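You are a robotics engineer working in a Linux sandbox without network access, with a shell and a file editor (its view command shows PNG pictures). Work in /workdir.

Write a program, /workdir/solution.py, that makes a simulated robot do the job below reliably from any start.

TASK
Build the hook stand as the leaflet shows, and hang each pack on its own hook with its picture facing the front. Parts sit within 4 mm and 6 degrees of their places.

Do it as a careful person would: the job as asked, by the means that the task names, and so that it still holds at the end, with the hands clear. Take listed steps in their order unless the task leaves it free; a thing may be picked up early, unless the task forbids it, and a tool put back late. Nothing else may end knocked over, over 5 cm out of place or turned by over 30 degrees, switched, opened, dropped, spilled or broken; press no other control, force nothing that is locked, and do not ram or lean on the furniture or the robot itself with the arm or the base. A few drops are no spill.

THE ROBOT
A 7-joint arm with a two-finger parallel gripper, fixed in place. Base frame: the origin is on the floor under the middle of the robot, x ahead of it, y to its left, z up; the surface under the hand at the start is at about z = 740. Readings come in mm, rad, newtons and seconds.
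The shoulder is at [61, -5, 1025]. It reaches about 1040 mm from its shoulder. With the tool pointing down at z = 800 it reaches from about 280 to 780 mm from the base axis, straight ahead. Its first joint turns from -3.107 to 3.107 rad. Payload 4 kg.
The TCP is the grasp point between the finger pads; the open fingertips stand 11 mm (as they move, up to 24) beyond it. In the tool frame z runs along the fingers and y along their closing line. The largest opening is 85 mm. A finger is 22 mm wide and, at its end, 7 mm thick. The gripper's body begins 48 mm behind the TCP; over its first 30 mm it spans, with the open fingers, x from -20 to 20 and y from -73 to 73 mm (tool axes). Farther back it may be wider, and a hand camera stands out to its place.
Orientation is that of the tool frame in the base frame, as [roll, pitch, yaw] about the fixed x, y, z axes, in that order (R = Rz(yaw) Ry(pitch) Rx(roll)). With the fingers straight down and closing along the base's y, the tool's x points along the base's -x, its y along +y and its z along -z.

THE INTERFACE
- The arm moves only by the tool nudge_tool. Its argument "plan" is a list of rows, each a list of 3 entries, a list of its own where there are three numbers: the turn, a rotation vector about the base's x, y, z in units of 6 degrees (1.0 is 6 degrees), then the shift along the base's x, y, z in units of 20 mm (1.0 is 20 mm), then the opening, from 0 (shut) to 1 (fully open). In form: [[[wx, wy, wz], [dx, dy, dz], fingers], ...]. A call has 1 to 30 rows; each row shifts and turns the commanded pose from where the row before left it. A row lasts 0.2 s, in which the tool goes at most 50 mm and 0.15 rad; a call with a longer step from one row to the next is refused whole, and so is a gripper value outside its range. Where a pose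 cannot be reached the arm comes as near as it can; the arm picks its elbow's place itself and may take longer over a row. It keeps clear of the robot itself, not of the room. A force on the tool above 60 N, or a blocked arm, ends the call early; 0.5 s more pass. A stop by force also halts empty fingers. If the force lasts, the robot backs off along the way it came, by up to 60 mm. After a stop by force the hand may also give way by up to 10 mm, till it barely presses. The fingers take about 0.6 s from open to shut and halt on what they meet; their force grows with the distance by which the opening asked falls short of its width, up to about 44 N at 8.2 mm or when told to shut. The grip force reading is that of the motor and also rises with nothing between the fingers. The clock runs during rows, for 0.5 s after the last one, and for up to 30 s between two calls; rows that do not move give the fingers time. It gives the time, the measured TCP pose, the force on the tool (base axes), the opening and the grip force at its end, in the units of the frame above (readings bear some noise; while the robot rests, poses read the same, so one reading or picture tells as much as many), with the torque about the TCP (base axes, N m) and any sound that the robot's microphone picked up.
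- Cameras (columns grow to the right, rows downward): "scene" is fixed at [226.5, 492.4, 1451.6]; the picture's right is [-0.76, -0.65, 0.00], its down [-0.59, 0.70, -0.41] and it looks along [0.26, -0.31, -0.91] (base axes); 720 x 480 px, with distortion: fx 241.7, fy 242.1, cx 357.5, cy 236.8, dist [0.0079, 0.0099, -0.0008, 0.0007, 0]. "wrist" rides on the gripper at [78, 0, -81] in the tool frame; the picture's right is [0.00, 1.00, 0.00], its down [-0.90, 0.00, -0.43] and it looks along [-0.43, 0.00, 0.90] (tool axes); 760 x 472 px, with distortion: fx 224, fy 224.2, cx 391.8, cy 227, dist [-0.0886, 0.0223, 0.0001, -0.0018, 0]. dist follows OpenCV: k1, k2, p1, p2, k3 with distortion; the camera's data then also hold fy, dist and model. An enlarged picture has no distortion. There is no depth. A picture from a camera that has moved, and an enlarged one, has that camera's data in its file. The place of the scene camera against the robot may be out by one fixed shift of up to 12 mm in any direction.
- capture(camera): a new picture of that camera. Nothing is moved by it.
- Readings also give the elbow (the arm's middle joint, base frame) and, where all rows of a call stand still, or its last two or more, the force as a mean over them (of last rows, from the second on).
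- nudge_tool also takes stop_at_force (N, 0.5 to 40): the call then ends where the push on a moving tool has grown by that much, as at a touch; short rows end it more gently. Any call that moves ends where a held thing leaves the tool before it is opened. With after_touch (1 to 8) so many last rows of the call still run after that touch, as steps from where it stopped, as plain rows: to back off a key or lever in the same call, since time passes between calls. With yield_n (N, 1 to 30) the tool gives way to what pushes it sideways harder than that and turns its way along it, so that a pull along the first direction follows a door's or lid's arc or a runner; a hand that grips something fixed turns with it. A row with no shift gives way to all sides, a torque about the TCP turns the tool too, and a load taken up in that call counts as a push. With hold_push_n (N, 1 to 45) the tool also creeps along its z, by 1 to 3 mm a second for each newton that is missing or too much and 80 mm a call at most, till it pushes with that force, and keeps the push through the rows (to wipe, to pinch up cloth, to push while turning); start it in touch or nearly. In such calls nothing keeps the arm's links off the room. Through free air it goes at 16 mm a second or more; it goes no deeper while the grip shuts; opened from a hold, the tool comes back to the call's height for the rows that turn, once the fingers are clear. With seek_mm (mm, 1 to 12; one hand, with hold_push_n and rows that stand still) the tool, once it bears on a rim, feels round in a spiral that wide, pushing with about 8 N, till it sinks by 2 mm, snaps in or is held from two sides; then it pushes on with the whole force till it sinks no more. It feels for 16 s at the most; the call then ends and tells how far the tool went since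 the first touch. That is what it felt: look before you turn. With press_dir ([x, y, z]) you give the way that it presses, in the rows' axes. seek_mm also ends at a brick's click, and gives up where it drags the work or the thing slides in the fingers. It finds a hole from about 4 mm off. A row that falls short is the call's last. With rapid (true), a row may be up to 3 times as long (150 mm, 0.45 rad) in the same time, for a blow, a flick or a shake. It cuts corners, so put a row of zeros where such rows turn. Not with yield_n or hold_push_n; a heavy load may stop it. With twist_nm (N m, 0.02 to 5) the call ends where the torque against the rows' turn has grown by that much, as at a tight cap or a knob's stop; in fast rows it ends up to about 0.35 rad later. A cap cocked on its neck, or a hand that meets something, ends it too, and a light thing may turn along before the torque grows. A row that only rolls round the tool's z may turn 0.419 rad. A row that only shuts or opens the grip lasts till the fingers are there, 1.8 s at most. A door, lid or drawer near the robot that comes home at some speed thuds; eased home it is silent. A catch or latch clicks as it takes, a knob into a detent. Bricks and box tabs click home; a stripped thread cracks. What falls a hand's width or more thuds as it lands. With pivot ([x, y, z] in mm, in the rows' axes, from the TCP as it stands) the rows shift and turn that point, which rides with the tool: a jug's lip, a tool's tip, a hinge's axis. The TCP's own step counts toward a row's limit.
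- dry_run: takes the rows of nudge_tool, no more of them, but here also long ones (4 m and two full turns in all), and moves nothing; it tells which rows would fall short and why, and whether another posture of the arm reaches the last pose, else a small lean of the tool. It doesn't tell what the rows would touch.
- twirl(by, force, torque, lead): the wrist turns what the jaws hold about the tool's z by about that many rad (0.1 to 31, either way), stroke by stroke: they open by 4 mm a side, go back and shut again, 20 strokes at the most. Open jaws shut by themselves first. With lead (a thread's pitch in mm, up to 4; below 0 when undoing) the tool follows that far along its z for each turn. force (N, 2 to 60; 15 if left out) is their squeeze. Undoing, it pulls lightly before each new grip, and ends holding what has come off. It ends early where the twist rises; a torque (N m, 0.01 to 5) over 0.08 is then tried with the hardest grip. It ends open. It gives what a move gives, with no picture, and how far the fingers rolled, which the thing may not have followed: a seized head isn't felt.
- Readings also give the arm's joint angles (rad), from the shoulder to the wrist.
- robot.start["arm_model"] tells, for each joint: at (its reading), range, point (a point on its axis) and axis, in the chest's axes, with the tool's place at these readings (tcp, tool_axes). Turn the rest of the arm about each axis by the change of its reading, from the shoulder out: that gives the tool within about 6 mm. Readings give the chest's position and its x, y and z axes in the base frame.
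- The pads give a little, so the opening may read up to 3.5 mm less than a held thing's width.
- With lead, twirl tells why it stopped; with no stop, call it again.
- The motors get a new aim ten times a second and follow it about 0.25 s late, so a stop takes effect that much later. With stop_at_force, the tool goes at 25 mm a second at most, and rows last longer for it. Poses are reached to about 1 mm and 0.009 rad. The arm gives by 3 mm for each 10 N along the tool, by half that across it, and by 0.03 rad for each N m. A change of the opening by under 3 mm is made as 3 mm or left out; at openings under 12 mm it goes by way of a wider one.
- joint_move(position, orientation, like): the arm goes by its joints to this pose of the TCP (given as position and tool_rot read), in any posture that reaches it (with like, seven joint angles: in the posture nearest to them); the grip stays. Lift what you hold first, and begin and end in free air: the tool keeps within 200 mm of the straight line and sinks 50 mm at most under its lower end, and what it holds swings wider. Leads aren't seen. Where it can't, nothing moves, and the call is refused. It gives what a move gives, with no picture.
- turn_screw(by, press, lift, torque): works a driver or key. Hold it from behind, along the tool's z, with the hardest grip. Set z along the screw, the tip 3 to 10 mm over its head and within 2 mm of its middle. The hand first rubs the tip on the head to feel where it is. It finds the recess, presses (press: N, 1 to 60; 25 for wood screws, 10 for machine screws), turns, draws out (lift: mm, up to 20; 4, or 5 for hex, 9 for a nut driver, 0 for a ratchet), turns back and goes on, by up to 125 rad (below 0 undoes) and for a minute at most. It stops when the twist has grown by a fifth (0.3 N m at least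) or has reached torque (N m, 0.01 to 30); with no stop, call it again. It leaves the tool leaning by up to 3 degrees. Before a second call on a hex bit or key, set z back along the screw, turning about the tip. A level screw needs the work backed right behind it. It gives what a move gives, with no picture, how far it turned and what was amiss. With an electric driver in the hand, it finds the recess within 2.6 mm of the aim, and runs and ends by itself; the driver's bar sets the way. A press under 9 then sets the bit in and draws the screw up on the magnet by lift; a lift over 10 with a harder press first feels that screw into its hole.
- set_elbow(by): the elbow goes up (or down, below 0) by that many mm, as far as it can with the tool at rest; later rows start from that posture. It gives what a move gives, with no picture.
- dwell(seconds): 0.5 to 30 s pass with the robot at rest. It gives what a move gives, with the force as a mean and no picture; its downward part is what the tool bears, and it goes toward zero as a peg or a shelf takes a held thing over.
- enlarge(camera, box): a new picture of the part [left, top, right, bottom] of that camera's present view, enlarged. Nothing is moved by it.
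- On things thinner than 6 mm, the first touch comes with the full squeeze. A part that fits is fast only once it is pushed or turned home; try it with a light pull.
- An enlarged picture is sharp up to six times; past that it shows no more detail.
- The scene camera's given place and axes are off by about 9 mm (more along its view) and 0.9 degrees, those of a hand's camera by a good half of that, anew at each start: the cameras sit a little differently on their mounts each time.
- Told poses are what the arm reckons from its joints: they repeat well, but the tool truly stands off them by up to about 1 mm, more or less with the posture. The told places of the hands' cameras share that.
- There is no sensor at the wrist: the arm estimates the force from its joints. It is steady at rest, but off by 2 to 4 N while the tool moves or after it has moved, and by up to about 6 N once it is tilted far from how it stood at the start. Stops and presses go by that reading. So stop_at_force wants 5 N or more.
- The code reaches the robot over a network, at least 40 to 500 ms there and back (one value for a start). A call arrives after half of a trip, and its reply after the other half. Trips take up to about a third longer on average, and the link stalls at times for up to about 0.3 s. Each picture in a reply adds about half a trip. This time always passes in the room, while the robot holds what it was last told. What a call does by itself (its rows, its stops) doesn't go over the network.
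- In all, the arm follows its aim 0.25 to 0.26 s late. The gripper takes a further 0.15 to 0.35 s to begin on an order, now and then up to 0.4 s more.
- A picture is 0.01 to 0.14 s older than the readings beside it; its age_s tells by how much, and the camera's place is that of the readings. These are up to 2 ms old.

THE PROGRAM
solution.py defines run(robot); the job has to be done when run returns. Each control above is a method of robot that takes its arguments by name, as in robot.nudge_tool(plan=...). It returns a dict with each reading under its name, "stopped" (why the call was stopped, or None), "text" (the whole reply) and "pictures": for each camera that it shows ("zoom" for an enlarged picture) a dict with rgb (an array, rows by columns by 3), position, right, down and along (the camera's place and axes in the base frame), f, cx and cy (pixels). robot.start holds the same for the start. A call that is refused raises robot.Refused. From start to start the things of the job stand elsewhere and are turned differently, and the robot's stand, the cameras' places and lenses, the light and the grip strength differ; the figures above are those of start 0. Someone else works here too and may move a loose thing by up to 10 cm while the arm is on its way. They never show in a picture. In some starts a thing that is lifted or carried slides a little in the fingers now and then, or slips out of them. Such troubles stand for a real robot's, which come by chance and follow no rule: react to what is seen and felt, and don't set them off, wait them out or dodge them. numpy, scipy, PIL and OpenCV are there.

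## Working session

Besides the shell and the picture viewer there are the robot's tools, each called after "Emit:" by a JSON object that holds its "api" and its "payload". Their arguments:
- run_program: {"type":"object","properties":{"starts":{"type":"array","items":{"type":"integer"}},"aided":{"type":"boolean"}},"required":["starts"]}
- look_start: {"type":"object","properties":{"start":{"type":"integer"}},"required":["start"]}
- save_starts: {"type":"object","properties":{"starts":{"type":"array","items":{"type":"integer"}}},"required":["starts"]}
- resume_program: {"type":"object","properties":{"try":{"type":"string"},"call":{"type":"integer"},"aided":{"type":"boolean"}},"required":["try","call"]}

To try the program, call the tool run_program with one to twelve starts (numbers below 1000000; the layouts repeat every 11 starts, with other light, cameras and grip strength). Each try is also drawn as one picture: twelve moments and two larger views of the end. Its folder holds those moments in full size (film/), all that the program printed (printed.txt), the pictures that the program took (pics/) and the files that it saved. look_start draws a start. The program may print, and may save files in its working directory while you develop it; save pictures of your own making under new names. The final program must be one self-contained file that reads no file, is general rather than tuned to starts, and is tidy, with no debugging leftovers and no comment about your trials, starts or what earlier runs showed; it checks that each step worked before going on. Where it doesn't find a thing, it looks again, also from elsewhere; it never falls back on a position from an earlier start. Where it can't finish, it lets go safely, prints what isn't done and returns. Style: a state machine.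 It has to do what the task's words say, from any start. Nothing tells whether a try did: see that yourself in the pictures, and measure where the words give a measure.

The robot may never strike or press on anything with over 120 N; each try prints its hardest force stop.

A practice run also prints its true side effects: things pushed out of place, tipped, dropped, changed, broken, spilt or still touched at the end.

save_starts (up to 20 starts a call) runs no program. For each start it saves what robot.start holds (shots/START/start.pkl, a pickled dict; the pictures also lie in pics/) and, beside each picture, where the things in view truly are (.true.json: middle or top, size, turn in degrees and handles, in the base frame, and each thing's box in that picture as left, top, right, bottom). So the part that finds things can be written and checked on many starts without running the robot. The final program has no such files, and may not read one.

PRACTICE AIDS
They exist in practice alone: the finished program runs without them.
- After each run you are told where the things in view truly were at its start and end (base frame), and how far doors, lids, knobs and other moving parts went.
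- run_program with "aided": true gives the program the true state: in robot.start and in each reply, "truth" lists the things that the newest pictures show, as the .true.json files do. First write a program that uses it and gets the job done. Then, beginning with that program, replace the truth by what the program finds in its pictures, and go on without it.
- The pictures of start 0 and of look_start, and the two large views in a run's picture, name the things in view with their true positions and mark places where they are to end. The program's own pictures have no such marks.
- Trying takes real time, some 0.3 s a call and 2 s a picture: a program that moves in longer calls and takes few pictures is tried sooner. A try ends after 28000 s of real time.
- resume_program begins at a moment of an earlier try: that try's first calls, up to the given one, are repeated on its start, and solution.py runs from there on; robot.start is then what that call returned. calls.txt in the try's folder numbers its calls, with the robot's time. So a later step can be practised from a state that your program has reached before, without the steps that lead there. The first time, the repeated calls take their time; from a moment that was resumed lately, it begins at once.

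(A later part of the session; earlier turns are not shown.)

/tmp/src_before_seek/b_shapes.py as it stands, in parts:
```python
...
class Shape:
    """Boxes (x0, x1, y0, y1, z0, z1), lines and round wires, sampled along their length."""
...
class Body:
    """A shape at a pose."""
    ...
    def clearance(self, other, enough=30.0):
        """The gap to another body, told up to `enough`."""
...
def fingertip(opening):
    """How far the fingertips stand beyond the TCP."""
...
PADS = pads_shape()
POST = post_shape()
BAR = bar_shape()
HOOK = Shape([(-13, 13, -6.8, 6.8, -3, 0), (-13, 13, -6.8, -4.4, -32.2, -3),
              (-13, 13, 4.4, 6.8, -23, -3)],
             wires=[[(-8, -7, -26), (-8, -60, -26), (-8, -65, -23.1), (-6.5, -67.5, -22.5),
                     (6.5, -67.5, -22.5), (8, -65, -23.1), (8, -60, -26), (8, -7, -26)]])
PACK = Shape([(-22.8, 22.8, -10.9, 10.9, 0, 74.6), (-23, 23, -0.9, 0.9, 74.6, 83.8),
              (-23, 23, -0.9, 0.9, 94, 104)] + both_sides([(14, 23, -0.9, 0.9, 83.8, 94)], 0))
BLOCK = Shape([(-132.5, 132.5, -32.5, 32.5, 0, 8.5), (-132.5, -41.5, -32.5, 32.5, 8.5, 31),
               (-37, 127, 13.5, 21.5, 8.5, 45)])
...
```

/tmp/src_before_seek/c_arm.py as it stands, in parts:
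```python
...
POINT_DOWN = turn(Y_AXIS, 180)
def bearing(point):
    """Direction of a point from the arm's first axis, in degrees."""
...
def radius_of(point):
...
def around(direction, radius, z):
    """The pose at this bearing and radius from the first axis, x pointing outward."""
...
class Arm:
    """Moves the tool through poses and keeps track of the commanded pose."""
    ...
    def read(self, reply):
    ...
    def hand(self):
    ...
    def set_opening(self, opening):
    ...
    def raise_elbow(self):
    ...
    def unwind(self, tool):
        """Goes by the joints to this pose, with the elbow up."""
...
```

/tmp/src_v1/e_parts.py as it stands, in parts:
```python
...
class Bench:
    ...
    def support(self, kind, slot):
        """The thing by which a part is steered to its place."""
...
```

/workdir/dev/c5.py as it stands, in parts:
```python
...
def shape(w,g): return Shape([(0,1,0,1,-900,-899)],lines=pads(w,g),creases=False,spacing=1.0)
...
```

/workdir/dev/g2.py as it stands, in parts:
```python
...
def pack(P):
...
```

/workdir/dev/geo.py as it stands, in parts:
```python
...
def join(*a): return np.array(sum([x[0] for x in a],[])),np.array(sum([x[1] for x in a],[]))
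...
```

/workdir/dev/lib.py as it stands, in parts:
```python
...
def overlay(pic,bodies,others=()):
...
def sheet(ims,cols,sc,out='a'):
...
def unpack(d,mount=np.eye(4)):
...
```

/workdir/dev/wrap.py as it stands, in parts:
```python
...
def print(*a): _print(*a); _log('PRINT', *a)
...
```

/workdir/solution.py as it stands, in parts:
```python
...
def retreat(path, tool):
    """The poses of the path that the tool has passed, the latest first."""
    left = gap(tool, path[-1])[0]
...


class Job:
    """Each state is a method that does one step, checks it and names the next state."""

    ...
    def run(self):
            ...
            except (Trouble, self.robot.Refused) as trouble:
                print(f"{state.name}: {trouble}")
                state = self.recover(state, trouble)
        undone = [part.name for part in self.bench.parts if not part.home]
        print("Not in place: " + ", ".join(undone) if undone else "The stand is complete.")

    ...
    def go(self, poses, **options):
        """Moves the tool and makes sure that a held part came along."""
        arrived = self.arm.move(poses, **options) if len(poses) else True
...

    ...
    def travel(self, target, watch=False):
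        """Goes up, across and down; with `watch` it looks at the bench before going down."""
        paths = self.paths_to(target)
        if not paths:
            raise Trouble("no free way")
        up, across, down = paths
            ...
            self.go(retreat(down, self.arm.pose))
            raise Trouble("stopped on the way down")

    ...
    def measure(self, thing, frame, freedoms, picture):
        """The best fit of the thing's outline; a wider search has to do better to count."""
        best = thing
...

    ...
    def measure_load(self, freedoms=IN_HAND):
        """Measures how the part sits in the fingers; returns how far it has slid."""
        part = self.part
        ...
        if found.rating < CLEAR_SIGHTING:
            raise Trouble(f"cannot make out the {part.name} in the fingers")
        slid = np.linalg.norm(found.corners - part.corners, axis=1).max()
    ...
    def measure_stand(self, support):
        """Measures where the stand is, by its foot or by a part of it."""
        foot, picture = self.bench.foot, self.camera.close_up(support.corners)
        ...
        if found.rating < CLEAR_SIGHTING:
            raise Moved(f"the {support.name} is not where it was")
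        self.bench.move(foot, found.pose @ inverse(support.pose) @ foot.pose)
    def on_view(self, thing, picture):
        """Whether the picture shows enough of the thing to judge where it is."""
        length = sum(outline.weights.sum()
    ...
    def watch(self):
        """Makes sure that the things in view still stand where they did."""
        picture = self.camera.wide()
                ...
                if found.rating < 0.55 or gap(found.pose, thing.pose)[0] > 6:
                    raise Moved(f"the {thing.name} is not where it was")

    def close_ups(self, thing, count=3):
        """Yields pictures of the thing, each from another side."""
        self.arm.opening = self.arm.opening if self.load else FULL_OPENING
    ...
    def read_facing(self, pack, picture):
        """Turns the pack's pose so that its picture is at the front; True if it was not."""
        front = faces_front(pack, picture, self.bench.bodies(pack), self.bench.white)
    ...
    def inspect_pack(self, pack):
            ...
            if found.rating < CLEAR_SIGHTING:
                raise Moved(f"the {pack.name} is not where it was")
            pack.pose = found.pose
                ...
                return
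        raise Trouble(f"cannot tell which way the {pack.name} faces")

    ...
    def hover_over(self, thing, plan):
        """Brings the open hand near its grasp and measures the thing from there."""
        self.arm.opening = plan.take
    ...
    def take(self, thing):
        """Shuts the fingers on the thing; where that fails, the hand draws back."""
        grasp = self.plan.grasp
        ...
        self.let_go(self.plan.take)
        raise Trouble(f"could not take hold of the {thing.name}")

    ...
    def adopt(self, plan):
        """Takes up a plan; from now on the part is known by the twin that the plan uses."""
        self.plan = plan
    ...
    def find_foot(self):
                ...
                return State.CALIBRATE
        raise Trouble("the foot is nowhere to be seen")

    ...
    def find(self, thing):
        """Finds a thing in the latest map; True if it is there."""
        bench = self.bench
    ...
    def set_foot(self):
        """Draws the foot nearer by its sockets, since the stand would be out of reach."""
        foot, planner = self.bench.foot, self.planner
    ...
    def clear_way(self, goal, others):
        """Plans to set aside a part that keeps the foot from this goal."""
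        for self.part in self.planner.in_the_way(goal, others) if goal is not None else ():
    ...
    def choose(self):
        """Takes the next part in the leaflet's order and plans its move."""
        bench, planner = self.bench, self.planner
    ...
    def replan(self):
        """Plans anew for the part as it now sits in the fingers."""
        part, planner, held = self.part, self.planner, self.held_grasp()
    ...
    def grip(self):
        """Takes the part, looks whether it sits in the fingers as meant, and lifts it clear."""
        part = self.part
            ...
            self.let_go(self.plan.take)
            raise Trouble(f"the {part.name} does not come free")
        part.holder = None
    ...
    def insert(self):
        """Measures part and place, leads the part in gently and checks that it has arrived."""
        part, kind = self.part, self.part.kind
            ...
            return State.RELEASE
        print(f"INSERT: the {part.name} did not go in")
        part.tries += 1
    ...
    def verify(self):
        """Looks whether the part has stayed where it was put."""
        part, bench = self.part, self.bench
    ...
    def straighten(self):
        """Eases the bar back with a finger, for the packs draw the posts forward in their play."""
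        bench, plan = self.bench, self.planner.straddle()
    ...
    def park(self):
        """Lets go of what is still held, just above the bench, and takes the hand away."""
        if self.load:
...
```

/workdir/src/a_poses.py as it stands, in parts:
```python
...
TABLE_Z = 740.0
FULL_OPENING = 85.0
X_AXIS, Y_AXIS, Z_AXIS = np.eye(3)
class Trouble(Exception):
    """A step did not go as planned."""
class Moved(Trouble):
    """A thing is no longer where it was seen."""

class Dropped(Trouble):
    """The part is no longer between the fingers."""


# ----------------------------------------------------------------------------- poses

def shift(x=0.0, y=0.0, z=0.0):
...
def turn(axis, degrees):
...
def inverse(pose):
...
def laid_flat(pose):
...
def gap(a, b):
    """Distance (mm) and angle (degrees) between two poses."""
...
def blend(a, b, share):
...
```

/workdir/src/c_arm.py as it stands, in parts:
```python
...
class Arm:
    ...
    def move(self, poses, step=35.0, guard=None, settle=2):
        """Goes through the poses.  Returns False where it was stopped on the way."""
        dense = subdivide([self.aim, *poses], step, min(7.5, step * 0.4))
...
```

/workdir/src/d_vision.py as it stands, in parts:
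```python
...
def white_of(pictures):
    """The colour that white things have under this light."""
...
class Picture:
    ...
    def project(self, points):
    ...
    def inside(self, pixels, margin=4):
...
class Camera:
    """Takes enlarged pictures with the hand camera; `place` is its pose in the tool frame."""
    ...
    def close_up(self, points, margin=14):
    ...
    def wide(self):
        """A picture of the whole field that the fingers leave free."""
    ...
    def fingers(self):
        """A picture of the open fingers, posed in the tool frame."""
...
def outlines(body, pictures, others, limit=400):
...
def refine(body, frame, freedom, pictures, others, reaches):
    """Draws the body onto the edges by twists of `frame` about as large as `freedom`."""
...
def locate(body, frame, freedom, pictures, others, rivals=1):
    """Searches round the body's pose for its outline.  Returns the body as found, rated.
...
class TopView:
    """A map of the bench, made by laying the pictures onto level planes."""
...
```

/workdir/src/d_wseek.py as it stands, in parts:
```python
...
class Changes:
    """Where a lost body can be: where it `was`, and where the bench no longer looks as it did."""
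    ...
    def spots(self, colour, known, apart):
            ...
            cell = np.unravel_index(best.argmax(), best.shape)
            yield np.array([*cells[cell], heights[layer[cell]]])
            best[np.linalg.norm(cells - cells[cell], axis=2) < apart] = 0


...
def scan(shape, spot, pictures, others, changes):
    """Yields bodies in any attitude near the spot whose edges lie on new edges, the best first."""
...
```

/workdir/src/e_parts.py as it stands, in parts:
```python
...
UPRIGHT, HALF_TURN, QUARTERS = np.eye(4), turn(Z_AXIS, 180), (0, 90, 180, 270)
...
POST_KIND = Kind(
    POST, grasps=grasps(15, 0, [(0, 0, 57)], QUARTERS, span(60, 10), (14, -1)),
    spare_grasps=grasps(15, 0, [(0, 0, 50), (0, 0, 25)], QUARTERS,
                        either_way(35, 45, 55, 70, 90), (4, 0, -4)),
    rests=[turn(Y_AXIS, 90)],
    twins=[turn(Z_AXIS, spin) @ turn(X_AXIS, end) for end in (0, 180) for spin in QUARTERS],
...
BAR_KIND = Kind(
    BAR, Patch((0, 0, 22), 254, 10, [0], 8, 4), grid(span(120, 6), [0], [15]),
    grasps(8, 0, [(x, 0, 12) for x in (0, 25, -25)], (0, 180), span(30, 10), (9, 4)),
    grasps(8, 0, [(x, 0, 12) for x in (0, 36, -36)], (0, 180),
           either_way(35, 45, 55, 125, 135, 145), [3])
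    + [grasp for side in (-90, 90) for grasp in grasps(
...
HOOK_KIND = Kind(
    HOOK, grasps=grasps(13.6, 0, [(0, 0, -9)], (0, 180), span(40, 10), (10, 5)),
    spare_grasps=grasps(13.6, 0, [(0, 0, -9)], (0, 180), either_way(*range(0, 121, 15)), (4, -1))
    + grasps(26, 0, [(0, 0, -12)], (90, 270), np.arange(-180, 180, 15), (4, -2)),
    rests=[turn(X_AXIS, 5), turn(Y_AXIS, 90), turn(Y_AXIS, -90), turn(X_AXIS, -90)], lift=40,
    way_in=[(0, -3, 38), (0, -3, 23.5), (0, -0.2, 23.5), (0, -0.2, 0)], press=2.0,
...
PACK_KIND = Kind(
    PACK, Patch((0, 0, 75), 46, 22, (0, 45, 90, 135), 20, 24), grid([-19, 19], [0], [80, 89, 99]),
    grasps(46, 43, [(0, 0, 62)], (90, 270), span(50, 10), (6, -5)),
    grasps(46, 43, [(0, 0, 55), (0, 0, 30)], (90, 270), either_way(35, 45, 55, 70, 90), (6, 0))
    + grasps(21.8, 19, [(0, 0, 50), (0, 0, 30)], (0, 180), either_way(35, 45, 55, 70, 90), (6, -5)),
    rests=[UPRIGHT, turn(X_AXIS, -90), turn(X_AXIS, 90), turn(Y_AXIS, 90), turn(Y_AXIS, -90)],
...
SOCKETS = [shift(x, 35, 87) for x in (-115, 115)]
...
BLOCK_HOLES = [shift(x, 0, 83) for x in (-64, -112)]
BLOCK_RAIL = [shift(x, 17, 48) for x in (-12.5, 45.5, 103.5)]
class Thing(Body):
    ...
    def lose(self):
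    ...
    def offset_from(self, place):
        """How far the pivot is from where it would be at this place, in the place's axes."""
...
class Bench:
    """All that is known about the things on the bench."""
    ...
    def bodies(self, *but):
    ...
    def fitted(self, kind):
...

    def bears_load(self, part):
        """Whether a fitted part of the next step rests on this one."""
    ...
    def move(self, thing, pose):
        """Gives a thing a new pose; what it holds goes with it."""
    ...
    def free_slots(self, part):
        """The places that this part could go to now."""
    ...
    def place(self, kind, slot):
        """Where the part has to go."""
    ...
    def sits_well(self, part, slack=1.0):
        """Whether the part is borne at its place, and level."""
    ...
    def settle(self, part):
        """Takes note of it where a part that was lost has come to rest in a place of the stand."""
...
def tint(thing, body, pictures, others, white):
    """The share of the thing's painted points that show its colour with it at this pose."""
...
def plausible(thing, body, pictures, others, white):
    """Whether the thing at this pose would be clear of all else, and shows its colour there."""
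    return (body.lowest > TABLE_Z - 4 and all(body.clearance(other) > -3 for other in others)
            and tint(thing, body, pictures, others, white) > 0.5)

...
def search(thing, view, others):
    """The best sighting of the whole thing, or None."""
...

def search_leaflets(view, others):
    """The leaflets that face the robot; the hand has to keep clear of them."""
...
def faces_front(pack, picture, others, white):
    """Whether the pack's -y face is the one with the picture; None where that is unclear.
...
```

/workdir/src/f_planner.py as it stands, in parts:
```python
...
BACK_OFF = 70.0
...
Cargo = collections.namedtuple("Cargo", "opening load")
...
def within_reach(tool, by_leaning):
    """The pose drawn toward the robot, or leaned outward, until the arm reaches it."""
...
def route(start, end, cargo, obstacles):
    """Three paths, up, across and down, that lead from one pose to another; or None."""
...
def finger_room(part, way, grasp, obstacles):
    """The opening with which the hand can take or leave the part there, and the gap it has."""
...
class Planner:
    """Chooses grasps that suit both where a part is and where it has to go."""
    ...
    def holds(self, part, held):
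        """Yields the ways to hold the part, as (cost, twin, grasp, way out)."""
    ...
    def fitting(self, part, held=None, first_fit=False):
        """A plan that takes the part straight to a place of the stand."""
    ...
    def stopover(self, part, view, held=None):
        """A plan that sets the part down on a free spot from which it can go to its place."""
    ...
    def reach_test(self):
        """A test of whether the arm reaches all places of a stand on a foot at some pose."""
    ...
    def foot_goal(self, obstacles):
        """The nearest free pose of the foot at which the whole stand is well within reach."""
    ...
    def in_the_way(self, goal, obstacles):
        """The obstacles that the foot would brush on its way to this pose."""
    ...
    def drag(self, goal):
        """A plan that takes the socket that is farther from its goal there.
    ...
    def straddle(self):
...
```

```bash
cd /workdir && cat > src/g_job.py <<'EOF'


# --------------------------------------------------------------------- state machine

State = enum.Enum("State", "CALIBRATE FIND_FOOT SURVEY SEEK SET_FOOT CHOOSE APPROACH GRIP CARRY "
                           "INSERT SET_DOWN RELEASE VERIFY STRAIGHTEN REVIEW PARK DONE")
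# How far things are sought from where they should be: shifts (mm) and turns (degrees).
ON_BENCH = [(8, 8, 0, 0, 0, 5), (30, 30, 0, 0, 0, 12)]
ON_STAND = [(6, 6, 0, 0, 0, 2), (30, 30, 0, 0, 0, 6)]
JUST_TAKEN = [(2, 1, 1, 0.5, 1, 0.5), (9, 1, 1, 0.5, 1, 0.5)]
IN_HAND = [(slide, 1, slide, 0.5, slide, 0.5) for slide in (2, 7, 18, 5)]
FAR_IN_HAND = [(35, 1, 35, 0.5, 60, 0.5), (5, 2, 5, 4, 5, 4)]
# Shifts of the way in, one for each attempt with the same hold.
DITHERS = [(0, 0, 0), (0, 0, 0), (1, 1, 2), (-1, -1, -2), (1, -1, -1), (-1, 1, 1)]
CLEAR_SIGHTING = 0.63
TRIES_PER_PART = 12
TROUBLES_IN_ALL = 30


def overview(direction, radius=440):
    return around(direction, radius, 1270) @ turn(Y_AXIS, -10) @ HALF_TURN @ POINT_DOWN


def retreat(path, tool):
    """The poses of the path that the tool has passed, the latest first."""
    left = gap(tool, path[-1])[0]
    return [path[0], *(pose for pose in path[1:] if gap(pose, path[-1])[0] > left)][::-1]


class Job:
    """Each state is a method that does one step, checks it and names the next state."""

    def __init__(self, robot):
        self.robot = robot
        self.arm = Arm(robot)
        self.camera = Camera(robot, self.arm)
        self.bench = Bench()
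        self.planner = Planner(self.bench)
        self.direction = 0.0  # the bearing round which the bench is surveyed
        self.view = None  # the latest map of the bench
        self.first_view, self.first_poses = None, {}
        self.keep_out = []  # where something unknown may lie
        self.part = self.plan = None  # what is being worked on, and how
        self.load = None  # the held part, in the tool's frame
        self.misses = 0  # attempts that failed with the present hold
        self.troubles = 0

    def run(self):
        state = State.CALIBRATE
        while state is not State.DONE:
            try:
                state = getattr(self, state.name.lower())()
            except (Trouble, self.robot.Refused) as trouble:
                print(f"{state.name}: {trouble}")
                state = self.recover(state, trouble)
        undone = [part.name for part in self.bench.parts if not part.home]
        print("Not in place: " + ", ".join(undone) if undone else "The stand is complete.")

    def recover(self, state, trouble):
        self.troubles += 1
        self.keep_out = []
        if self.part and not isinstance(trouble, Moved):
            self.part.tries += 1
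            self.misses += 2
        if state is State.PARK:
            return State.DONE
        if self.troubles > TROUBLES_IN_ALL:
            return State.PARK
        if state in (State.FIND_FOOT, State.CALIBRATE):
            return state if self.troubles < 4 else State.PARK
        return State.SURVEY

    # Moving.

    def obstacles(self):
        return self.bench.bodies(self.part if self.load else None) + self.keep_out

    def go(self, poses, **options):
        """Moves the tool and makes sure that a held part came along."""
        arrived = self.arm.move(poses, **options) if len(poses) else True
        if self.load:
            self.part.pose = self.arm.pose @ self.load.pose
            if not self.gripping():
                self.load = None
                self.part.lose()
                raise Trouble(f"the {self.part.name} has left the fingers")
        return arrived

    def gripping(self):
        grasp = self.plan.grasp
        return max(grasp.width - 5, grasp.ask + 0.6) < self.arm.width < grasp.width + 3

    def paths_to(self, target):
        return route(self.arm.aim, target, Cargo(self.arm.opening, self.load), self.obstacles())

    def travel(self, target, watch=False):
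        """Goes up, across and down; with `watch` it looks at the bench before going down."""
        paths = self.paths_to(target)
        if not paths:
            raise Trouble("no free way")
        up, across, down = paths
        arrived = self.go(up[1:] + across[1:])
        if self.arm.swivel > 0.9:
            self.arm.raise_elbow()
        if not arrived:
            raise Trouble("stopped on the way")
        if watch:
            self.watch()
        if not self.go(down[1:], guard=15, settle=3):
            self.go(retreat(down, self.arm.pose))
            raise Trouble("stopped on the way down")

    # Looking.

    def measure(self, thing, frame, freedoms, picture):
        """The best fit of the thing's outline; a wider search has to do better to count."""
        best = thing
        for freedom in freedoms:
            found = locate(best, frame, freedom, [picture], self.bench.bodies(thing), rivals=6)
            if best is thing or found.rating > best.rating + 0.02:
                best = found
        return best

    def measure_at_rest(self, thing, picture):
        if thing.holder:
            pivot = thing.pose @ shift(*thing.kind.pivot)
            return self.measure(thing, pivot, [thing.kind.play], picture)
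        return self.measure(thing, shift(*thing.middle), ON_BENCH, picture)

    def measure_load(self, freedoms=IN_HAND):
        """Measures how the part sits in the fingers; returns how far it has slid."""
        part = self.part
        frame = self.arm.pose @ shift(z=fingertip(self.plan.grasp.width) - 12)
        found = self.measure(part, frame, freedoms, self.camera.close_up(part.corners))
        if found.rating < CLEAR_SIGHTING:
            found = self.measure(part, frame, FAR_IN_HAND, self.camera.close_up(part.corners, 50))
        if found.rating < CLEAR_SIGHTING:
            raise Trouble(f"cannot make out the {part.name} in the fingers")
        slid = np.linalg.norm(found.corners - part.corners, axis=1).max()
        part.pose, self.load.pose = found.pose, inverse(self.arm.pose) @ found.pose
        return slid

    def measure_stand(self, support):
        """Measures where the stand is, by its foot or by a part of it."""
        foot, picture = self.bench.foot, self.camera.close_up(support.corners)
        found = self.measure(support, shift(*support.middle), ON_STAND, picture)
        if found.rating < CLEAR_SIGHTING:
            raise Moved(f"the {support.name} is not where it was")
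        self.bench.move(foot, found.pose @ inverse(support.pose) @ foot.pose)

    def on_view(self, thing, picture):
        """Whether the picture shows enough of the thing to judge where it is."""
        length = sum(outline.weights.sum()
                     for outline in outlines(thing, [picture], self.bench.bodies(thing)))
        return length > 2.5 * thing.shape.radius and picture.inside(picture.project(thing.middle))

    def standing_free(self):
        """The things that stand by themselves and can be told from afar."""
        return [thing for thing in self.bench.things if thing.kind.patch and not thing.holder
                and not (self.load and thing is self.part)]

    def watch(self):
        """Makes sure that the things in view still stand where they did."""
        picture = self.camera.wide()
        for thing in self.standing_free():
            if thing.pose is not None and self.on_view(thing, picture):
                found = self.measure(thing, shift(*thing.middle), ON_BENCH[:1], picture)
                if found.rating < 0.55 or gap(found.pose, thing.pose)[0] > 6:
                    raise Moved(f"the {thing.name} is not where it was")

    def find(self, thing):
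        """Finds a thing in the latest map; True if it is there."""
        bench = self.bench
        if thing.pose is not None:
            found = locate(thing, shift(*thing.middle), ON_BENCH[0], self.view.pictures,
                           bench.bodies(thing))
            if found.rating > 0.62:
                if gap(found.pose, thing.pose)[0] > 4:
                    bench.move(thing, found.pose)
                return True
        others = [body for body in bench.bodies(thing) if not bench.holds(thing, body)]
        found = search(thing, self.view, others)
        if not found:
            return False
        if thing is bench.block and thing.pose is None:
            for part, seat in zip(bench.posts + bench.hooks, BLOCK_HOLES + BLOCK_RAIL):
                part.pose, part.holder = found.pose @ seat, thing
            thing.pose = found.pose
        bench.move(thing, found.pose)
        thing.facing_known = thing.kind is not PACK_KIND
        return True

    def close_ups(self, thing, count=3):
        """Yields pictures of the thing, each from another side."""
        self.arm.opening = FULL_OPENING
        taken = []
        for tool, sight in viewpoints(thing, self.camera.place, self.arm.aim, self.obstacles()):
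            if all(sight @ other < 0.85 for other in taken) and self.paths_to(tool):
                self.travel(tool)
                yield self.camera.close_up(thing.corners, 25)
                taken.append(sight)
                if len(taken) == count:
                    return

    def read_facing(self, pack, picture):
        """Turns the pack's pose so that its picture is at the front; True if it was not."""
        front = faces_front(pack, picture, self.bench.bodies(pack), self.bench.white)
        pack.facing_known |= front is not None
        if front is False:
            pack.pose = pack.pose @ HALF_TURN
        return front is False

    def inspect_pack(self, pack):
        for picture in self.close_ups(pack):
            found = self.measure_at_rest(pack, picture)
            if found.rating < CLEAR_SIGHTING:
                pack.lose()
                raise Trouble(f"the {pack.name} is not where it was")
            pack.pose = found.pose
            self.read_facing(pack, picture)
            if pack.facing_known:
                return
        raise Trouble(f"cannot tell which way the {pack.name} faces")

    def confirm(self, part, pictures, slack=1.0):
        """Looks at a part that was put somewhere, until it is seen to sit there well."""
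        bench, seen, part.home = self.bench, False, False
        for picture in pictures:
            found = self.measure_at_rest(part, picture)
            if found.rating < CLEAR_SIGHTING:
                continue
            seen, part.pose = True, found.pose
            if not part.holder:
                return
            if not bench.sits_well(part, slack):
                self.measure_stand(bench.foot)
                part.pose = found.pose
            if part.kind is PACK_KIND:
                self.read_facing(part, picture)
            if bench.sits_well(part, slack):
                part.home = True
                if part.kind in (POST_KIND, BAR_KIND):
                    part.pose = bench.place(part.kind, part.slot)
                return
        if not seen:
            part.lose()
        raise Trouble(f"the {part.name} is not as it was put")

    # Handling.

    def hover_over(self, thing, plan):
        """Brings the open hand near its grasp and measures the thing from there."""
        self.arm.opening = plan.take
        self.travel(thing.pose @ plan.grasp.pose @ shift(z=-BACK_OFF), watch=True)
        picture = self.camera.close_up(thing.corners, 20)
        found = self.measure_at_rest(thing, picture)
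        if found.rating < CLEAR_SIGHTING or gap(found.pose, thing.pose)[0] > 10:
            if thing is self.part:
                thing.lose()
            raise Trouble(f"the {thing.name} is not where it was")
        self.bench.move(thing, found.pose)
        return picture

    def take(self, thing):
        """Shuts the fingers on the thing; where that fails, the hand draws back."""
        grasp = self.plan.grasp
        seat = thing.pose @ grasp.pose
        self.go([seat @ shift(z=-BACK_OFF)], step=15, settle=0)
        if self.go([seat], step=8, guard=10):
            self.arm.set_opening(grasp.ask)
            if self.gripping():
                return
        self.let_go(self.plan.take)
        raise Trouble(f"could not take hold of the {thing.name}")

    def let_go(self, opening):
        self.arm.set_opening(opening)
        self.load = None
        self.go([self.arm.aim @ shift(z=-20), self.arm.aim @ shift(z=-BACK_OFF)], step=12, settle=3)

    def adopt(self, plan):
        """Takes up a plan; from now on the part is known by the twin that the plan uses."""
        self.plan = plan
        self.part.pose = self.part.pose @ plan.twin
        if self.load:
            self.load.pose = self.load.pose @ plan.twin
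        return State.CARRY if self.load else State.APPROACH

    def way_in(self):
        return self.planner.way_in(self.part, self.plan.slot, self.plan.spot)

    # States.

    def calibrate(self):
        """Looks at the open fingers from a few places to learn how the camera sits on the hand."""
        start, pictures = bearing(self.arm.pose[:3, 3]), []
        self.arm.opening = FULL_OPENING
        self.go([within_reach(shift(z=max(0, 1130 - self.arm.aim[2, 3])) @ self.arm.aim, False)])
        for offset in (0, 25, -25, 50):
            if self.arm.swivel > 0.9:
                with contextlib.suppress(self.robot.Refused):
                    self.arm.unwind(overview(start + offset))
        for offset in (0, 12, 24, -12):
            self.travel(overview(start + offset))
            pictures = pictures[-1:] + [self.camera.fingers()]
            pads = locate(Body(PADS, UPRIGHT), UPRIGHT, (16, 16, 16, 1.5, 1.5, 1.5), pictures, [],
                          rivals=6)
            if len(pictures) > 1 and pads.rating > 0.85:
                refine(pads, UPRIGHT, np.repeat([9, 0.03], 3), pictures, [], (0.5, 0.4, 0.3))
                self.camera.place = inverse(pads.pose) @ self.camera.place
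                return State.FIND_FOOT
        raise Trouble("cannot make out the fingers")

    def find_foot(self):
        start = bearing(self.arm.pose[:3, 3])
        for offset in (0, 35, 70, 105, -35, -70, -105):
            self.travel(overview(float(np.clip(start + offset, -150, 150))))
            picture = self.camera.wide()
            found = search(self.bench.foot, TopView([picture], white_of([picture])), [])
            if found:
                self.bench.foot.pose, self.direction = found.pose, bearing(found.middle)
                return State.SURVEY
        raise Trouble("the foot is nowhere to be seen")

    def survey(self):
        """Finds the things that stand free, looking from further places while one is missing."""
        bench, pictures = self.bench, []
        self.arm.opening = self.arm.opening if self.load else FULL_OPENING
        missing = [thing for thing in self.standing_free()
                   if thing.pose is not None or not self.first_view]
        for places in ([(26, 440), (0, 440), (-28, 440)], [(-14, 350), (14, 350), (48, 440)],
                       [(15, 520), (-15, 520), (-50, 440)]):
            for offset, radius in places:
                self.travel(within_reach(overview(self.direction + offset, radius), False))
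                pictures.append(self.camera.wide())
            bench.white = white_of(pictures)
            self.view = TopView(pictures, bench.white)
            missing = [thing for thing in missing if not self.find(thing)]
            bench.leaflets = bench.leaflets or search_leaflets(self.view, bench.bodies())
            if not missing:
                break
        for thing in missing:
            if thing in bench.parts:
                thing.lose()
            elif thing.pose is None:
                raise Trouble(f"the {thing.name} is nowhere to be seen")
        if not self.first_view:
            self.first_view = self.view
            self.first_poses = {part: part.pose for part in bench.parts}
        return State.CHOOSE

    def seek(self):
        """Looks closely for a lost part, in any attitude, wherever the bench has changed."""
        part, bench, best = self.part, self.bench, None
        changes = Changes(self.view, self.first_view, Body(part.shape, self.first_poses[part]))
        known = [other for other in bench.parts if other.pose is not None]
        half = 0.8 * part.shape.radius + 8
        for spot in itertools.islice(changes.spots(part.colour, known, part.shape.radius), 4):
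            self.keep_out = [Body(Shape([(-half, half) * 3], spacing=8), shift(*spot))]
            pictures = list(self.close_ups(self.keep_out[0]))
            found = pictures and identify(part, spot, pictures, bench.bodies(), changes)
            if found and (best is None or found.rating > best.rating):
                best = found
                if best.rating > 0.72:
                    break
        self.keep_out = []
        if not best:
            part.tries += 2
            raise Trouble(f"the {part.name} is nowhere to be seen")
        part.pose = best.pose
        if not part.facing_known:
            self.inspect_pack(part)
        bench.settle(part)
        return State.CHOOSE

    def set_foot(self):
        """Draws the foot nearer by its sockets, since the stand would be out of reach."""
        foot, planner = self.bench.foot, self.planner
        self.part = None
        foot.tries += 1
        others, loose = self.bench.bodies(foot), [self.bench.bar, *self.bench.packs]
        goal = planner.foot_goal(others)
        if goal is None:
            return self.clear_way(planner.foot_goal(self.bench.bodies(foot, *loose)), others)
        self.first_view = None
        for _ in SOCKETS:
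            self.plan = planner.drag(goal)
            if not self.plan:
                break
            self.hover_over(foot, self.plan)
            self.take(foot)
            self.go([self.plan.spot @ self.plan.grasp.pose], step=5, guard=25)
            self.bench.move(foot, laid_flat(self.arm.pose @ inverse(self.plan.grasp.pose)))
            self.let_go(self.plan.leave)
            self.measure_stand(foot)
        return State.SURVEY

    def clear_way(self, goal, others):
        """Plans to set aside a part that keeps the foot from this goal."""
        for self.part in self.planner.in_the_way(goal, others) if goal is not None else ():
            plan = self.planner.set_down(self.part, self.view)
            if plan:
                return self.adopt(plan)
        return State.CHOOSE

    def choose(self):
        """Takes the next part in the leaflet's order and plans its move."""
        bench, planner = self.bench, self.planner
        if self.load:
            return self.replan()
        for self.part in bench.parts:
            if self.part.pose is None and self.part.tries < TRIES_PER_PART:
                return State.SEEK
        if (not any(part.holder is bench.foot for part in bench.parts) and bench.foot.tries < 3
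                and not planner.reach_test()(bench.foot.pose, 6)):
            return State.SET_FOOT
        for step in bench.steps:
            parts = [part for part in step if not part.home and part.pose is not None
                     and part.tries < TRIES_PER_PART and bench.free_slots(part)]
            # Packs go from the middle, while there is room beside that hook.
            parts.sort(key=lambda part: (part.slot != 1, part.tries, radius_of(part.middle)))
            for self.part in parts:
                if not self.part.facing_known:
                    self.inspect_pack(self.part)
                plan = planner.fitting(self.part)
                if plan:
                    return self.adopt(plan)
            for detour, self.part in itertools.product((planner.stopover, planner.set_down), parts):
                self.part.tries += 1
                plan = detour(self.part, self.view)
                if plan:
                    return self.adopt(plan)
        self.part = None
        return State.STRAIGHTEN

    def replan(self):
        """Plans anew for the part as it now sits in the fingers."""
        part, planner = self.part, self.planner
        held = self.plan.grasp._replace(pose=inverse(self.load.pose))
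        plan = ((self.misses < len(DITHERS) and planner.fitting(part, held))
                or planner.stopover(part, self.view, held)
                or planner.set_down(part, self.view, held))
        if not plan:
            print(f"CHOOSE: there is nowhere to put the {part.name}")
            return State.PARK
        return self.adopt(plan)

    def approach(self):
        part = self.part
        picture = self.hover_over(part, self.plan)
        if part.kind is PACK_KIND and self.read_facing(part, picture):
            part.tries += 1
            return State.CHOOSE
        way_out, obstacles = self.bench.way_out(part), self.bench.bodies(part)
        if finger_room(part, way_out, self.plan.grasp, obstacles)[1] < 0.5:
            part.tries += 1
            return State.CHOOSE
        return State.GRIP

    def grip(self):
        """Takes the part, looks whether it sits in the fingers as meant, and lifts it clear."""
        part = self.part
        self.take(part)
        self.load, self.misses = Body(part.shape, inverse(self.plan.grasp.pose)), 0
        part.pose = self.arm.pose @ self.load.pose
        try:
            self.measure_load(JUST_TAKEN)
        except Trouble:
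            self.let_go(self.plan.take)
            raise
        way = [pose @ inverse(self.load.pose) for pose in self.bench.way_out(part)]
        if not self.go(way[-2::-1], step=8, guard=14):
            self.go(way[-1:], step=8, guard=14)
            self.let_go(self.plan.take)
            raise Trouble(f"the {part.name} does not come free")
        part.holder = None
        return State.CARRY

    def carry(self):
        self.travel(self.way_in()[0] @ inverse(self.load.pose), watch=True)
        return State.SET_DOWN if self.plan.slot is None else State.INSERT

    def insert(self):
        """Measures part and place, leads the part in gently and checks that it has arrived."""
        part, kind, bench = self.part, self.part.kind, self.bench
        if self.measure_load() > 10:
            self.misses += 1
            return State.CHOOSE
        self.measure_stand(bench.bar if kind is HOOK_KIND else bench.foot)
        way, dither = self.way_in(), shift(*bench.foot.pose[:3, :3] @ DITHERS[self.misses])
        tools = [dither @ pose @ inverse(self.load.pose) for pose in way]
        self.go(tools[:1], step=10)
        self.go([tool for tool in tools[1:-1] for _ in range(3)]
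                + [shift(z=-kind.press) @ tools[-1]], step=6, guard=kind.guard, settle=3)
        self.measure_load()
        if np.linalg.norm(part.offset_from(way[-1])) < 5:
            return State.RELEASE
        print(f"INSERT: the {part.name} did not go in")
        part.tries += 1
        self.misses += 1
        back = [tool for tool in retreat(tools, self.arm.pose) for _ in range(2)]
        if not self.go(back, step=6, guard=10):
            return State.RELEASE  # it is wedged in its place, and settles once it is free
        return State.INSERT if self.misses < len(DITHERS) else State.CHOOSE

    def set_down(self):
        """Lowers the part onto the bench; where it cannot be made out, until it touches."""
        try:
            depth = 2
            if self.measure_load() > 10 and self.misses < 2 * len(DITHERS):
                self.misses += 1
                return State.CHOOSE
        except Trouble:
            depth = 15
        above, down = (pose @ inverse(self.load.pose) for pose in self.way_in())
        self.go([above], step=10, settle=0)
        self.go([shift(z=-depth) @ down], step=2.5, guard=6, settle=3)
        return State.RELEASE

    def release(self):
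        part = self.part
        part.pose = self.way_in()[-1]
        if self.plan.slot is not None:
            part.slot, part.holder = self.plan.slot, self.bench.foot
        self.let_go(self.plan.leave)
        return State.VERIFY

    def verify(self):
        """Looks whether the part has stayed where it was put."""
        first = self.camera.close_up(self.part.corners, 20)
        self.confirm(self.part, itertools.chain([first], self.close_ups(self.part, 2)))
        return State.CHOOSE

    def straighten(self):
        """Eases the bar back with a finger, for the packs draw the posts forward in their play."""
        bench = self.bench
        plan = bench.fitted(PACK_KIND) and bench.bar.tries < TRIES_PER_PART and self.planner.straddle()
        if plan:
            bench.bar.tries += 1
            self.arm.opening = plan.take
            self.travel(bench.place(BAR_KIND, 0) @ plan.grasp.pose @ shift(z=-BACK_OFF))
            self.measure_stand(bench.foot)
            seat = bench.place(BAR_KIND, 0) @ plan.grasp.pose
            touch, pushed = (shift(*bench.foot.pose[:3, 1] * (plan.take / 2 - 4 + y)) @ seat
                             for y in (-5, 5.5))
            self.go([seat @ shift(z=-BACK_OFF)], step=15, settle=0)
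            if self.go([seat], step=8, guard=10):
                self.go([blend(seat, touch, 0.5), pushed], step=1.5, guard=8)
                self.go([touch], step=0.6, settle=0)
                self.go([seat], step=3, settle=0)
            self.let_go(plan.take)
        return State.REVIEW

    def review(self):
        """Looks once more at each topmost part; while it sits well, so does what bears it."""
        for self.part in self.bench.parts[::-1]:
            if self.part.home and not self.bench.bears_load(self.part):
                self.confirm(self.part, self.close_ups(self.part), slack=1.75)
        self.part = None
        return State.PARK

    def park(self):
        """Lets go of what is still held, just above the bench, and takes the hand away."""
        if self.load:
            down = shift(z=TABLE_Z - self.part.lowest) @ self.arm.aim
            with contextlib.suppress(Trouble):
                self.go([down], step=4, guard=8)
            self.let_go(self.plan.grasp.width + 16)
        self.travel(overview(bearing(self.arm.pose[:3, 3])))
        return State.DONE


def run(robot):
    Job(robot).run()
EOF
python3 - <<'EOF'
p='/workdir/src/a_poses.py'; s=open(p).read()
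s=s.replace('''class Dropped(Trouble):
    """The part is no longer between the fingers."""


''','')
s=s.rstrip('\n')+'\n'
open(p,'w').write(s)
p='/workdir/src/e_parts.py'; s=open(p).read()
s=s.replace('''    def bears_load(self, part):''','''    def holds(self, holder, body):
        return body in self.parts and body.holder is holder

    def bears_load(self, part):''')
s=s.replace('''def search_leaflets(''','''def identify(part, spot, pictures, others, changes):
    """The part as it lies near this spot in whatever attitude, or None."""
    def fit(guess, off, askew, rivals):
        return locate(guess, shift(*guess.middle), (off,) * 3 + (askew,) * 3, pictures, others,
                      rivals)

    guesses = itertools.islice(scan(part.shape, spot, pictures, others, changes), 24)
    found = [fit(guess, 1.5 * part.shape.radius / SCAN_CELLS, 8, 1) for guess in guesses]
    found = [fit(body, 3, 4, 4) for body in sorted(found, key=lambda body: -body.rating)[:4]]
    found = [body for body in found if body.rating > 0.62
             and plausible(part, body, pictures, others, changes.view.white)]
    return max(found, key=lambda body: body.rating, default=None)


def search_leaflets(''')
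open(p,'w').write(s)
EOF
cat > dev/d6.py <<'EOF'
exec(open('/workdir/dev/lib.py').read())
def case(k):
    f=sorted(glob.glob('/workdir/runs/017_*/drop*.pkl'))[k]; D=pickle.load(open(f,'rb'))
    return D,[unpack(c) for c in D['close']],[Body(globals()[n],p) for n,p in D['bodies']],globals()[D['shape']]
for k in map(int,sys.argv[1:]):
    D,P,O,S=case(k); t=D['truth']; t0=time.time()
    B=Bench(); part=[p for p in B.parts if p.name==D['name']][0]
    was=[p for n,p in D['old'] if n==D['shape'] and not any(n2==n and gap(p,p2)[0]<12 for n2,p2 in D['bodies'])][0]
    ch=Changes(TopView([unpack(a) for a in D['now']],D['white']),TopView([unpack(a) for a in D['before']],D['white']),Body(S,was))
    spots=list(itertools.islice(ch.spots(part.colour,[o for o in O if o.shape in (POST,BAR,HOOK,PACK)],S.radius),4))
    i=int(np.argmin([np.linalg.norm(s-t['centre']) for s in spots]))
    b=identify(part,spots[i],P,O,ch)
    print(k,D['shape'],'spot',i,len(spots),(spots[i]-t['centre']).round(),b and (round(b.rating,2),b.middle-t['centre'],'tilt',round(math.degrees(math.acos(np.clip(b.pose[2,2],-1,1)))),t['tilt']),round(time.time()-t0),flush=True)
    if b: pickle.dump((b.pose),open(f'/tmp/found{k}.pkl','wb'))
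EOF
export OMP_NUM_THREADS=1; (timeout 570 python3 dev/d6.py 0 1 2 3 4 5 6 7 8 9 10 11 > /tmp/o1 2>&1 &) ; timeout 570 python3 dev/d6.py 12 13 14 15 16 17 18 19 20 21 22 23 > /tmp/o2 2>&1; cat /tmp/o1 /tmp/o2
```

```text
0 HOOK spot 0 4 [ -3. -16.  -1.] (np.float64(0.71), array([-0.95,  2.64, -2.8 ]), 'tilt', 91, 90) 38
1 HOOK spot 0 4 [ -3. -12. -13.] (np.float64(0.75), array([-0.58,  0.36,  0.64]), 'tilt', 64, 63) 34
2 PACK spot 1 2 [20. 20.  5.] (np.float64(0.91), array([-1.97,  0.61,  0.09]), 'tilt', 97, 98) 35
3 POST spot 0 1 [-2.  0. -5.] (np.float64(0.8), array([-0.18, -0.19, -0.96]), 'tilt', 180, 0) 48
4 PACK spot 0 3 [-14. -11.   0.] (np.float64(0.91), array([-2.78,  0.15, -0.14]), 'tilt', 69, 68) 36
5 PACK spot 0 1 [ 2. -2.  8.] (np.float64(0.83), array([-1.68, -0.72, -0.49]), 'tilt', 0, 0) 39
6 POST spot 0 1 [ -2.   1. -23.] None 39
7 HOOK spot 0 4 [ -0.  -1. -11.] (np.float64(0.8), array([ 0.74, -0.61,  0.48]), 'tilt', 2, 1) 36
8 BAR spot 0 2 [94. 39.  1.] (np.float64(0.85), array([-0.66,  0.65, -1.08]), 'tilt', 92, 90) 36
9 HOOK spot 1 4 [  5. -11.   7.] (np.float64(0.79), array([ 0.36, -0.15,  0.33]), 'tilt', 108, 108) 38
10 PACK spot 0 4 [  2. -20.  -3.] (np.float64(0.93), array([-1.  ,  0.49, -0.39]), 'tilt', 90, 90) 31
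12 PACK spot 0 4 [-15.   8.   9.] (np.float64(0.92), array([-1.63,  1.28,  0.27]), 'tilt', 90, 90) 32
13 PACK spot 0 2 [ 0. 45. -3.] (np.float64(0.89), array([-0.66,  1.45, -1.05]), 'tilt', 90, 90) 26
14 POST spot 0 2 [ 1. -1. 14.] (np.float64(0.84), array([-0.4 ,  0.42, -1.23]), 'tilt', 180, 0) 45
15 HOOK spot 3 4 [-4.  8. -4.] (np.float64(0.83), array([ 0.03, -0.58, -0.46]), 'tilt', 47, 47) 40
16 BAR spot 1 2 [-91.  61.   8.] (np.float64(0.89), array([-0.63,  0.16,  0.1 ]), 'tilt', 0, 0) 38
17 PACK spot 0 2 [ 13. -21.  12.] (np.float64(0.87), array([-0.08,  1.08, -1.01]), 'tilt', 90, 90) 34
18 POST spot 0 2 [  1.  -2. -26.] (np.float64(0.84), array([ 0.14,  0.81, -0.93]), 'tilt', 0, 0) 39
19 PACK spot 1 3 [ 23. -16.  -3.] (np.float64(0.93), array([-1.46,  0.49, -2.12]), 'tilt', 89, 90) 34
20 HOOK spot 0 4 [  3. -20.   7.] (np.float64(0.72), array([-0.04, -0.55,  1.63]), 'tilt', 108, 109) 38
21 PACK spot 0 3 [ 19.  -4. -15.] (np.float64(0.86), array([-0.8 ,  1.03, -0.58]), 'tilt', 90, 90) 25
22 BAR spot 0 2 [-27. -25. -10.] None 39
23 POST spot 0 3 [-26. -27.   2.] (np.float64(0.76), array([-0.42,  1.25,  1.92]), 'tilt', 90, 90) 37
```

```bash
cd /workdir && cat /tmp/o1 | tail -1; cat > dev/d7.py <<'EOF'
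exec(open('/workdir/dev/d6.py').read().split('for k in')[0])
ims=[]
for k in map(int,sys.argv[1:]):
    D,P,O,S=case(k); t=D['truth']; t0=time.time()
    B=Bench(); part=[p for p in B.parts if p.name==D['name']][0]
    was=[p for n,p in D['old'] if n==D['shape'] and not any(n2==n and gap(p,p2)[0]<12 for n2,p2 in D['bodies'])][0]
    ch=Changes(TopView([unpack(a) for a in D['now']],D['white']),TopView([unpack(a) for a in D['before']],D['white']),Body(S,was))
    spots=list(itertools.islice(ch.spots(part.colour,[o for o in O if o.shape in (POST,BAR,HOOK,PACK)],S.radius),4))
    sp=spots[int(np.argmin([np.linalg.norm(s-t['centre']) for s in spots]))]
    G=list(itertools.islice(scan(S,sp,P,O,ch),24)); c=S.radius/15
    F=sorted([locate(g,shift(*g.middle),(c*1.5,c*1.5,c*1.5,8,8,8),P,O) for g in G],key=lambda b:-b.rating)
    print(k,t['centre'],t['tilt'],was[:3,3],[(g.middle-t['centre']).round() for g in G[:6]])
    for f in F[:4]: print('  ',round(f.rating,2),f.middle-t['centre'],round(f.lowest,1),[round(f.clearance(o),1) for o in O if f.clearance(o)<3],tint(part,f,P,O,D['white']))
    ims+=[overlay(p,[F[0]],O) for p in P]
sheet(ims,3,0.6,'d7')
EOF
export OMP_NUM_THREADS=1; python3 dev/d7.py 6 22
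```

```text
11 POST spot 0 4 [-25.  17. -17.] (np.float64(0.86), array([-0.5 ,  0.82, -0.02]), 'tilt', 95, 86) 34
6 [553.0, 464.0, 823.0] 0 [551.6  464.16 823.  ] [array([-2.,  1., -7.]), array([-2.,  1.,  3.]), array([-2.,  1.,  3.]), array([-2.,  1.,  3.]), array([ 8.,  1., -7.]), array([-7.,  1.,  8.])]
   0.79 [-0.27  2.5  -2.07] 745.9 [np.float64(-10.5)] 1.0
   0.79 [-0.27  2.5  -2.07] 745.9 [np.float64(-10.5)] 1.0
   0.76 [-0.27  2.5  -2.07] 745.9 [np.float64(-10.5)] 1.0
   0.66 [-0.7   0.94  1.06] 749.0 [np.float64(-11.0)] 1.0
22 [247.0, 480.0, 758.0] 90 [210.17 391.36 740.  ] [array([-1.,  0., -1.]), array([-1.,  0., -1.]), array([ 7.,  0., -1.]), array([ 7.,  0., -9.]), array([ 7., -8., -9.]), array([ 7.,  0., -1.])]
   0.5 [2.4  1.53 6.16] 742.4 [] 1.0
   0.5 [2.39 1.53 6.16] 742.4 [] 1.0
   0.46 [-2.45 -2.69  1.44] 741.0 [np.float64(2.6)] 1.0
   0.44 [1.8  2.22 6.36] 742.4 [] 1.0
```

View /workdir/v/d7.jpg

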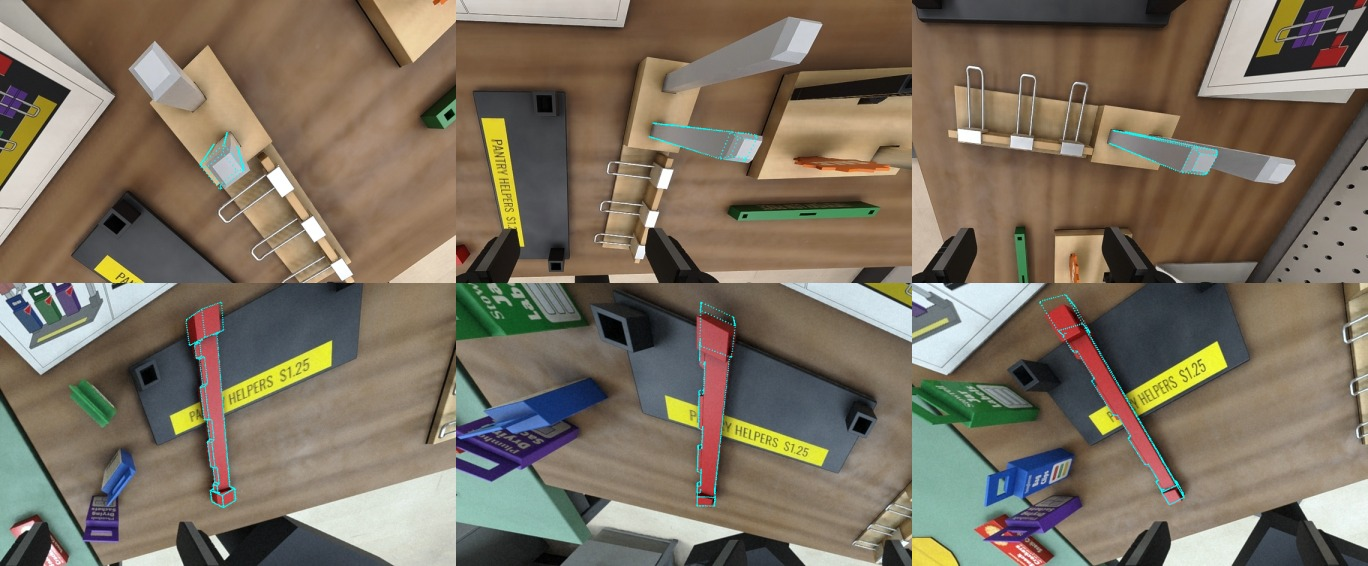

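```bash
cd /workdir && python3 - <<'EOF'
p='/workdir/src/e_parts.py'; s=open(p).read()
s=s.replace('''    found = [fit(body, 3, 4, 4) for body in sorted(found, key=lambda body: -body.rating)[:4]]
''','''    for count, off in ((4, part.shape.radius / 14), (2, 3)):
        found = sorted(found, key=lambda body: -body.rating)[:count]
        found += [fit(body, off, 5, 6) for body in found]
''')
s=s.replace('''    return (body.lowest > TABLE_Z - 4 and all(body.clearance(other) > -3 for other in others)
            and tint''','''    solid = [other for other in others if other.shape is not BLOCK or thing.shape is not POST]
    return (body.lowest > TABLE_Z - 4 and all(body.clearance(other) > -3 for other in solid)
            and tint''')
open(p,'w').write(s)
p='/workdir/src/d_wseek.py'; s=open(p).read()
s=s.replace('''            yield np.array([*cells[cell], heights[layer[cell]]])
            best[np.linalg.norm(cells - cells[cell], axis=2) < apart] = 0
''','''            middle = cells[cell]
            for _ in range(6):
                near = np.linalg.norm(cells - middle, axis=2) < apart
                middle = np.average(cells[near], axis=0, weights=best[near])
            yield np.array([*middle, heights[layer[cell]]])
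            best[near] = best[cell] = 0
''')
open(p,'w').write(s)
EOF
export OMP_NUM_THREADS=1; (timeout 570 python3 dev/d6.py 0 1 6 8 9 15 20 > /tmp/o1 2>&1 &) ; timeout 570 python3 dev/d6.py 22 16 2 19 23 11 13 > /tmp/o2 2>&1; sleep 20; cat /tmp/o1 /tmp/o2
```

```text
0 HOOK spot 0 4 [ 8. -0. -1.] (np.float64(0.69), array([-0.96,  0.46,  0.29]), 'tilt', 93, 90) 42
1 HOOK spot 0 4 [  6. -14. -13.] (np.float64(0.75), array([-0.59,  0.36,  0.63]), 'tilt', 64, 63) 38
6 POST spot 0 1 [ -0.   0. -23.] (np.float64(0.74), array([-0.56,  1.47,  1.32]), 'tilt', 0, 0) 44
8 BAR spot 0 3 [9. 5. 1.] (np.float64(0.85), array([-0.68,  0.54, -0.93]), 'tilt', 92, 90) 39
9 HOOK spot 1 4 [-26.  -1.  -5.] (np.float64(0.79), array([ 0.36, -0.18,  0.3 ]), 'tilt', 109, 108) 38
15 HOOK spot 3 4 [  8.   7. -19.] (np.float64(0.82), array([-0.16, -1.01, -1.16]), 'tilt', 47, 47) 34
22 BAR spot 0 3 [ -1.  -2. -10.] None 43
16 BAR spot 0 2 [ 19. -15.   8.] (np.float64(0.89), array([-0.64,  0.17,  0.09]), 'tilt', 0, 0) 37
2 PACK spot 0 3 [-12.  -9.  30.] (np.float64(0.91), array([-1.96,  0.62,  0.09]), 'tilt', 97, 98) 40
19 PACK spot 0 2 [-24. -14.  -3.] (np.float64(0.94), array([-0.24,  0.88, -2.33]), 'tilt', 90, 90) 33
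23 POST spot 0 4 [-3. -4.  2.] (np.float64(0.81), array([-1.15,  0.49,  1.86]), 'tilt', 90, 90) 38
11 POST spot 0 4 [ -4.   2. -17.] (np.float64(0.86), array([-0.5 ,  0.83, -0.02]), 'tilt', 85, 86) 31
13 PACK spot 0 2 [-1. 40. -3.] (np.float64(0.89), array([-0.66,  1.45, -1.05]), 'tilt', 90, 90) 28
```

```bash
cd /workdir && sed -n '/^def identify/,/^def search_leaflets/p' src/e_parts.py && python3 - <<'EOF'
import pickle,glob
f=sorted(glob.glob('/workdir/runs/017_*/drop*.pkl'))[22]; D=pickle.load(open(f,'rb')); print(f,D['truth'])
EOF
```

```text
def identify(part, spot, pictures, others, changes):
    """The part as it lies near this spot in whatever attitude, or None."""
    def fit(guess, off, askew, rivals):
        return locate(guess, shift(*guess.middle), (off,) * 3 + (askew,) * 3, pictures, others,
                      rivals)

    guesses = itertools.islice(scan(part.shape, spot, pictures, others, changes), 24)
    found = [fit(guess, 1.5 * part.shape.radius / SCAN_CELLS, 8, 1) for guess in guesses]
    for count, off in ((4, part.shape.radius / 14), (2, 3)):
        found = sorted(found, key=lambda body: -body.rating)[:count]
        found += [fit(body, off, 5, 6) for body in found]
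    found = [body for body in found if body.rating > 0.62
             and plausible(part, body, pictures, others, changes.view.white)]
    return max(found, key=lambda body: body.rating, default=None)


def search_leaflets(view, others):
/workdir/runs/017_start21/drop2.pkl {'name': 'crossbar', 'centre': [247.0, 480.0, 758.0], 'size': [254.0, 24.0, 25.0], 'yaw': -136.0, 'tilt': 90, 'foot_top_z': [740.0, 776.0]}
```

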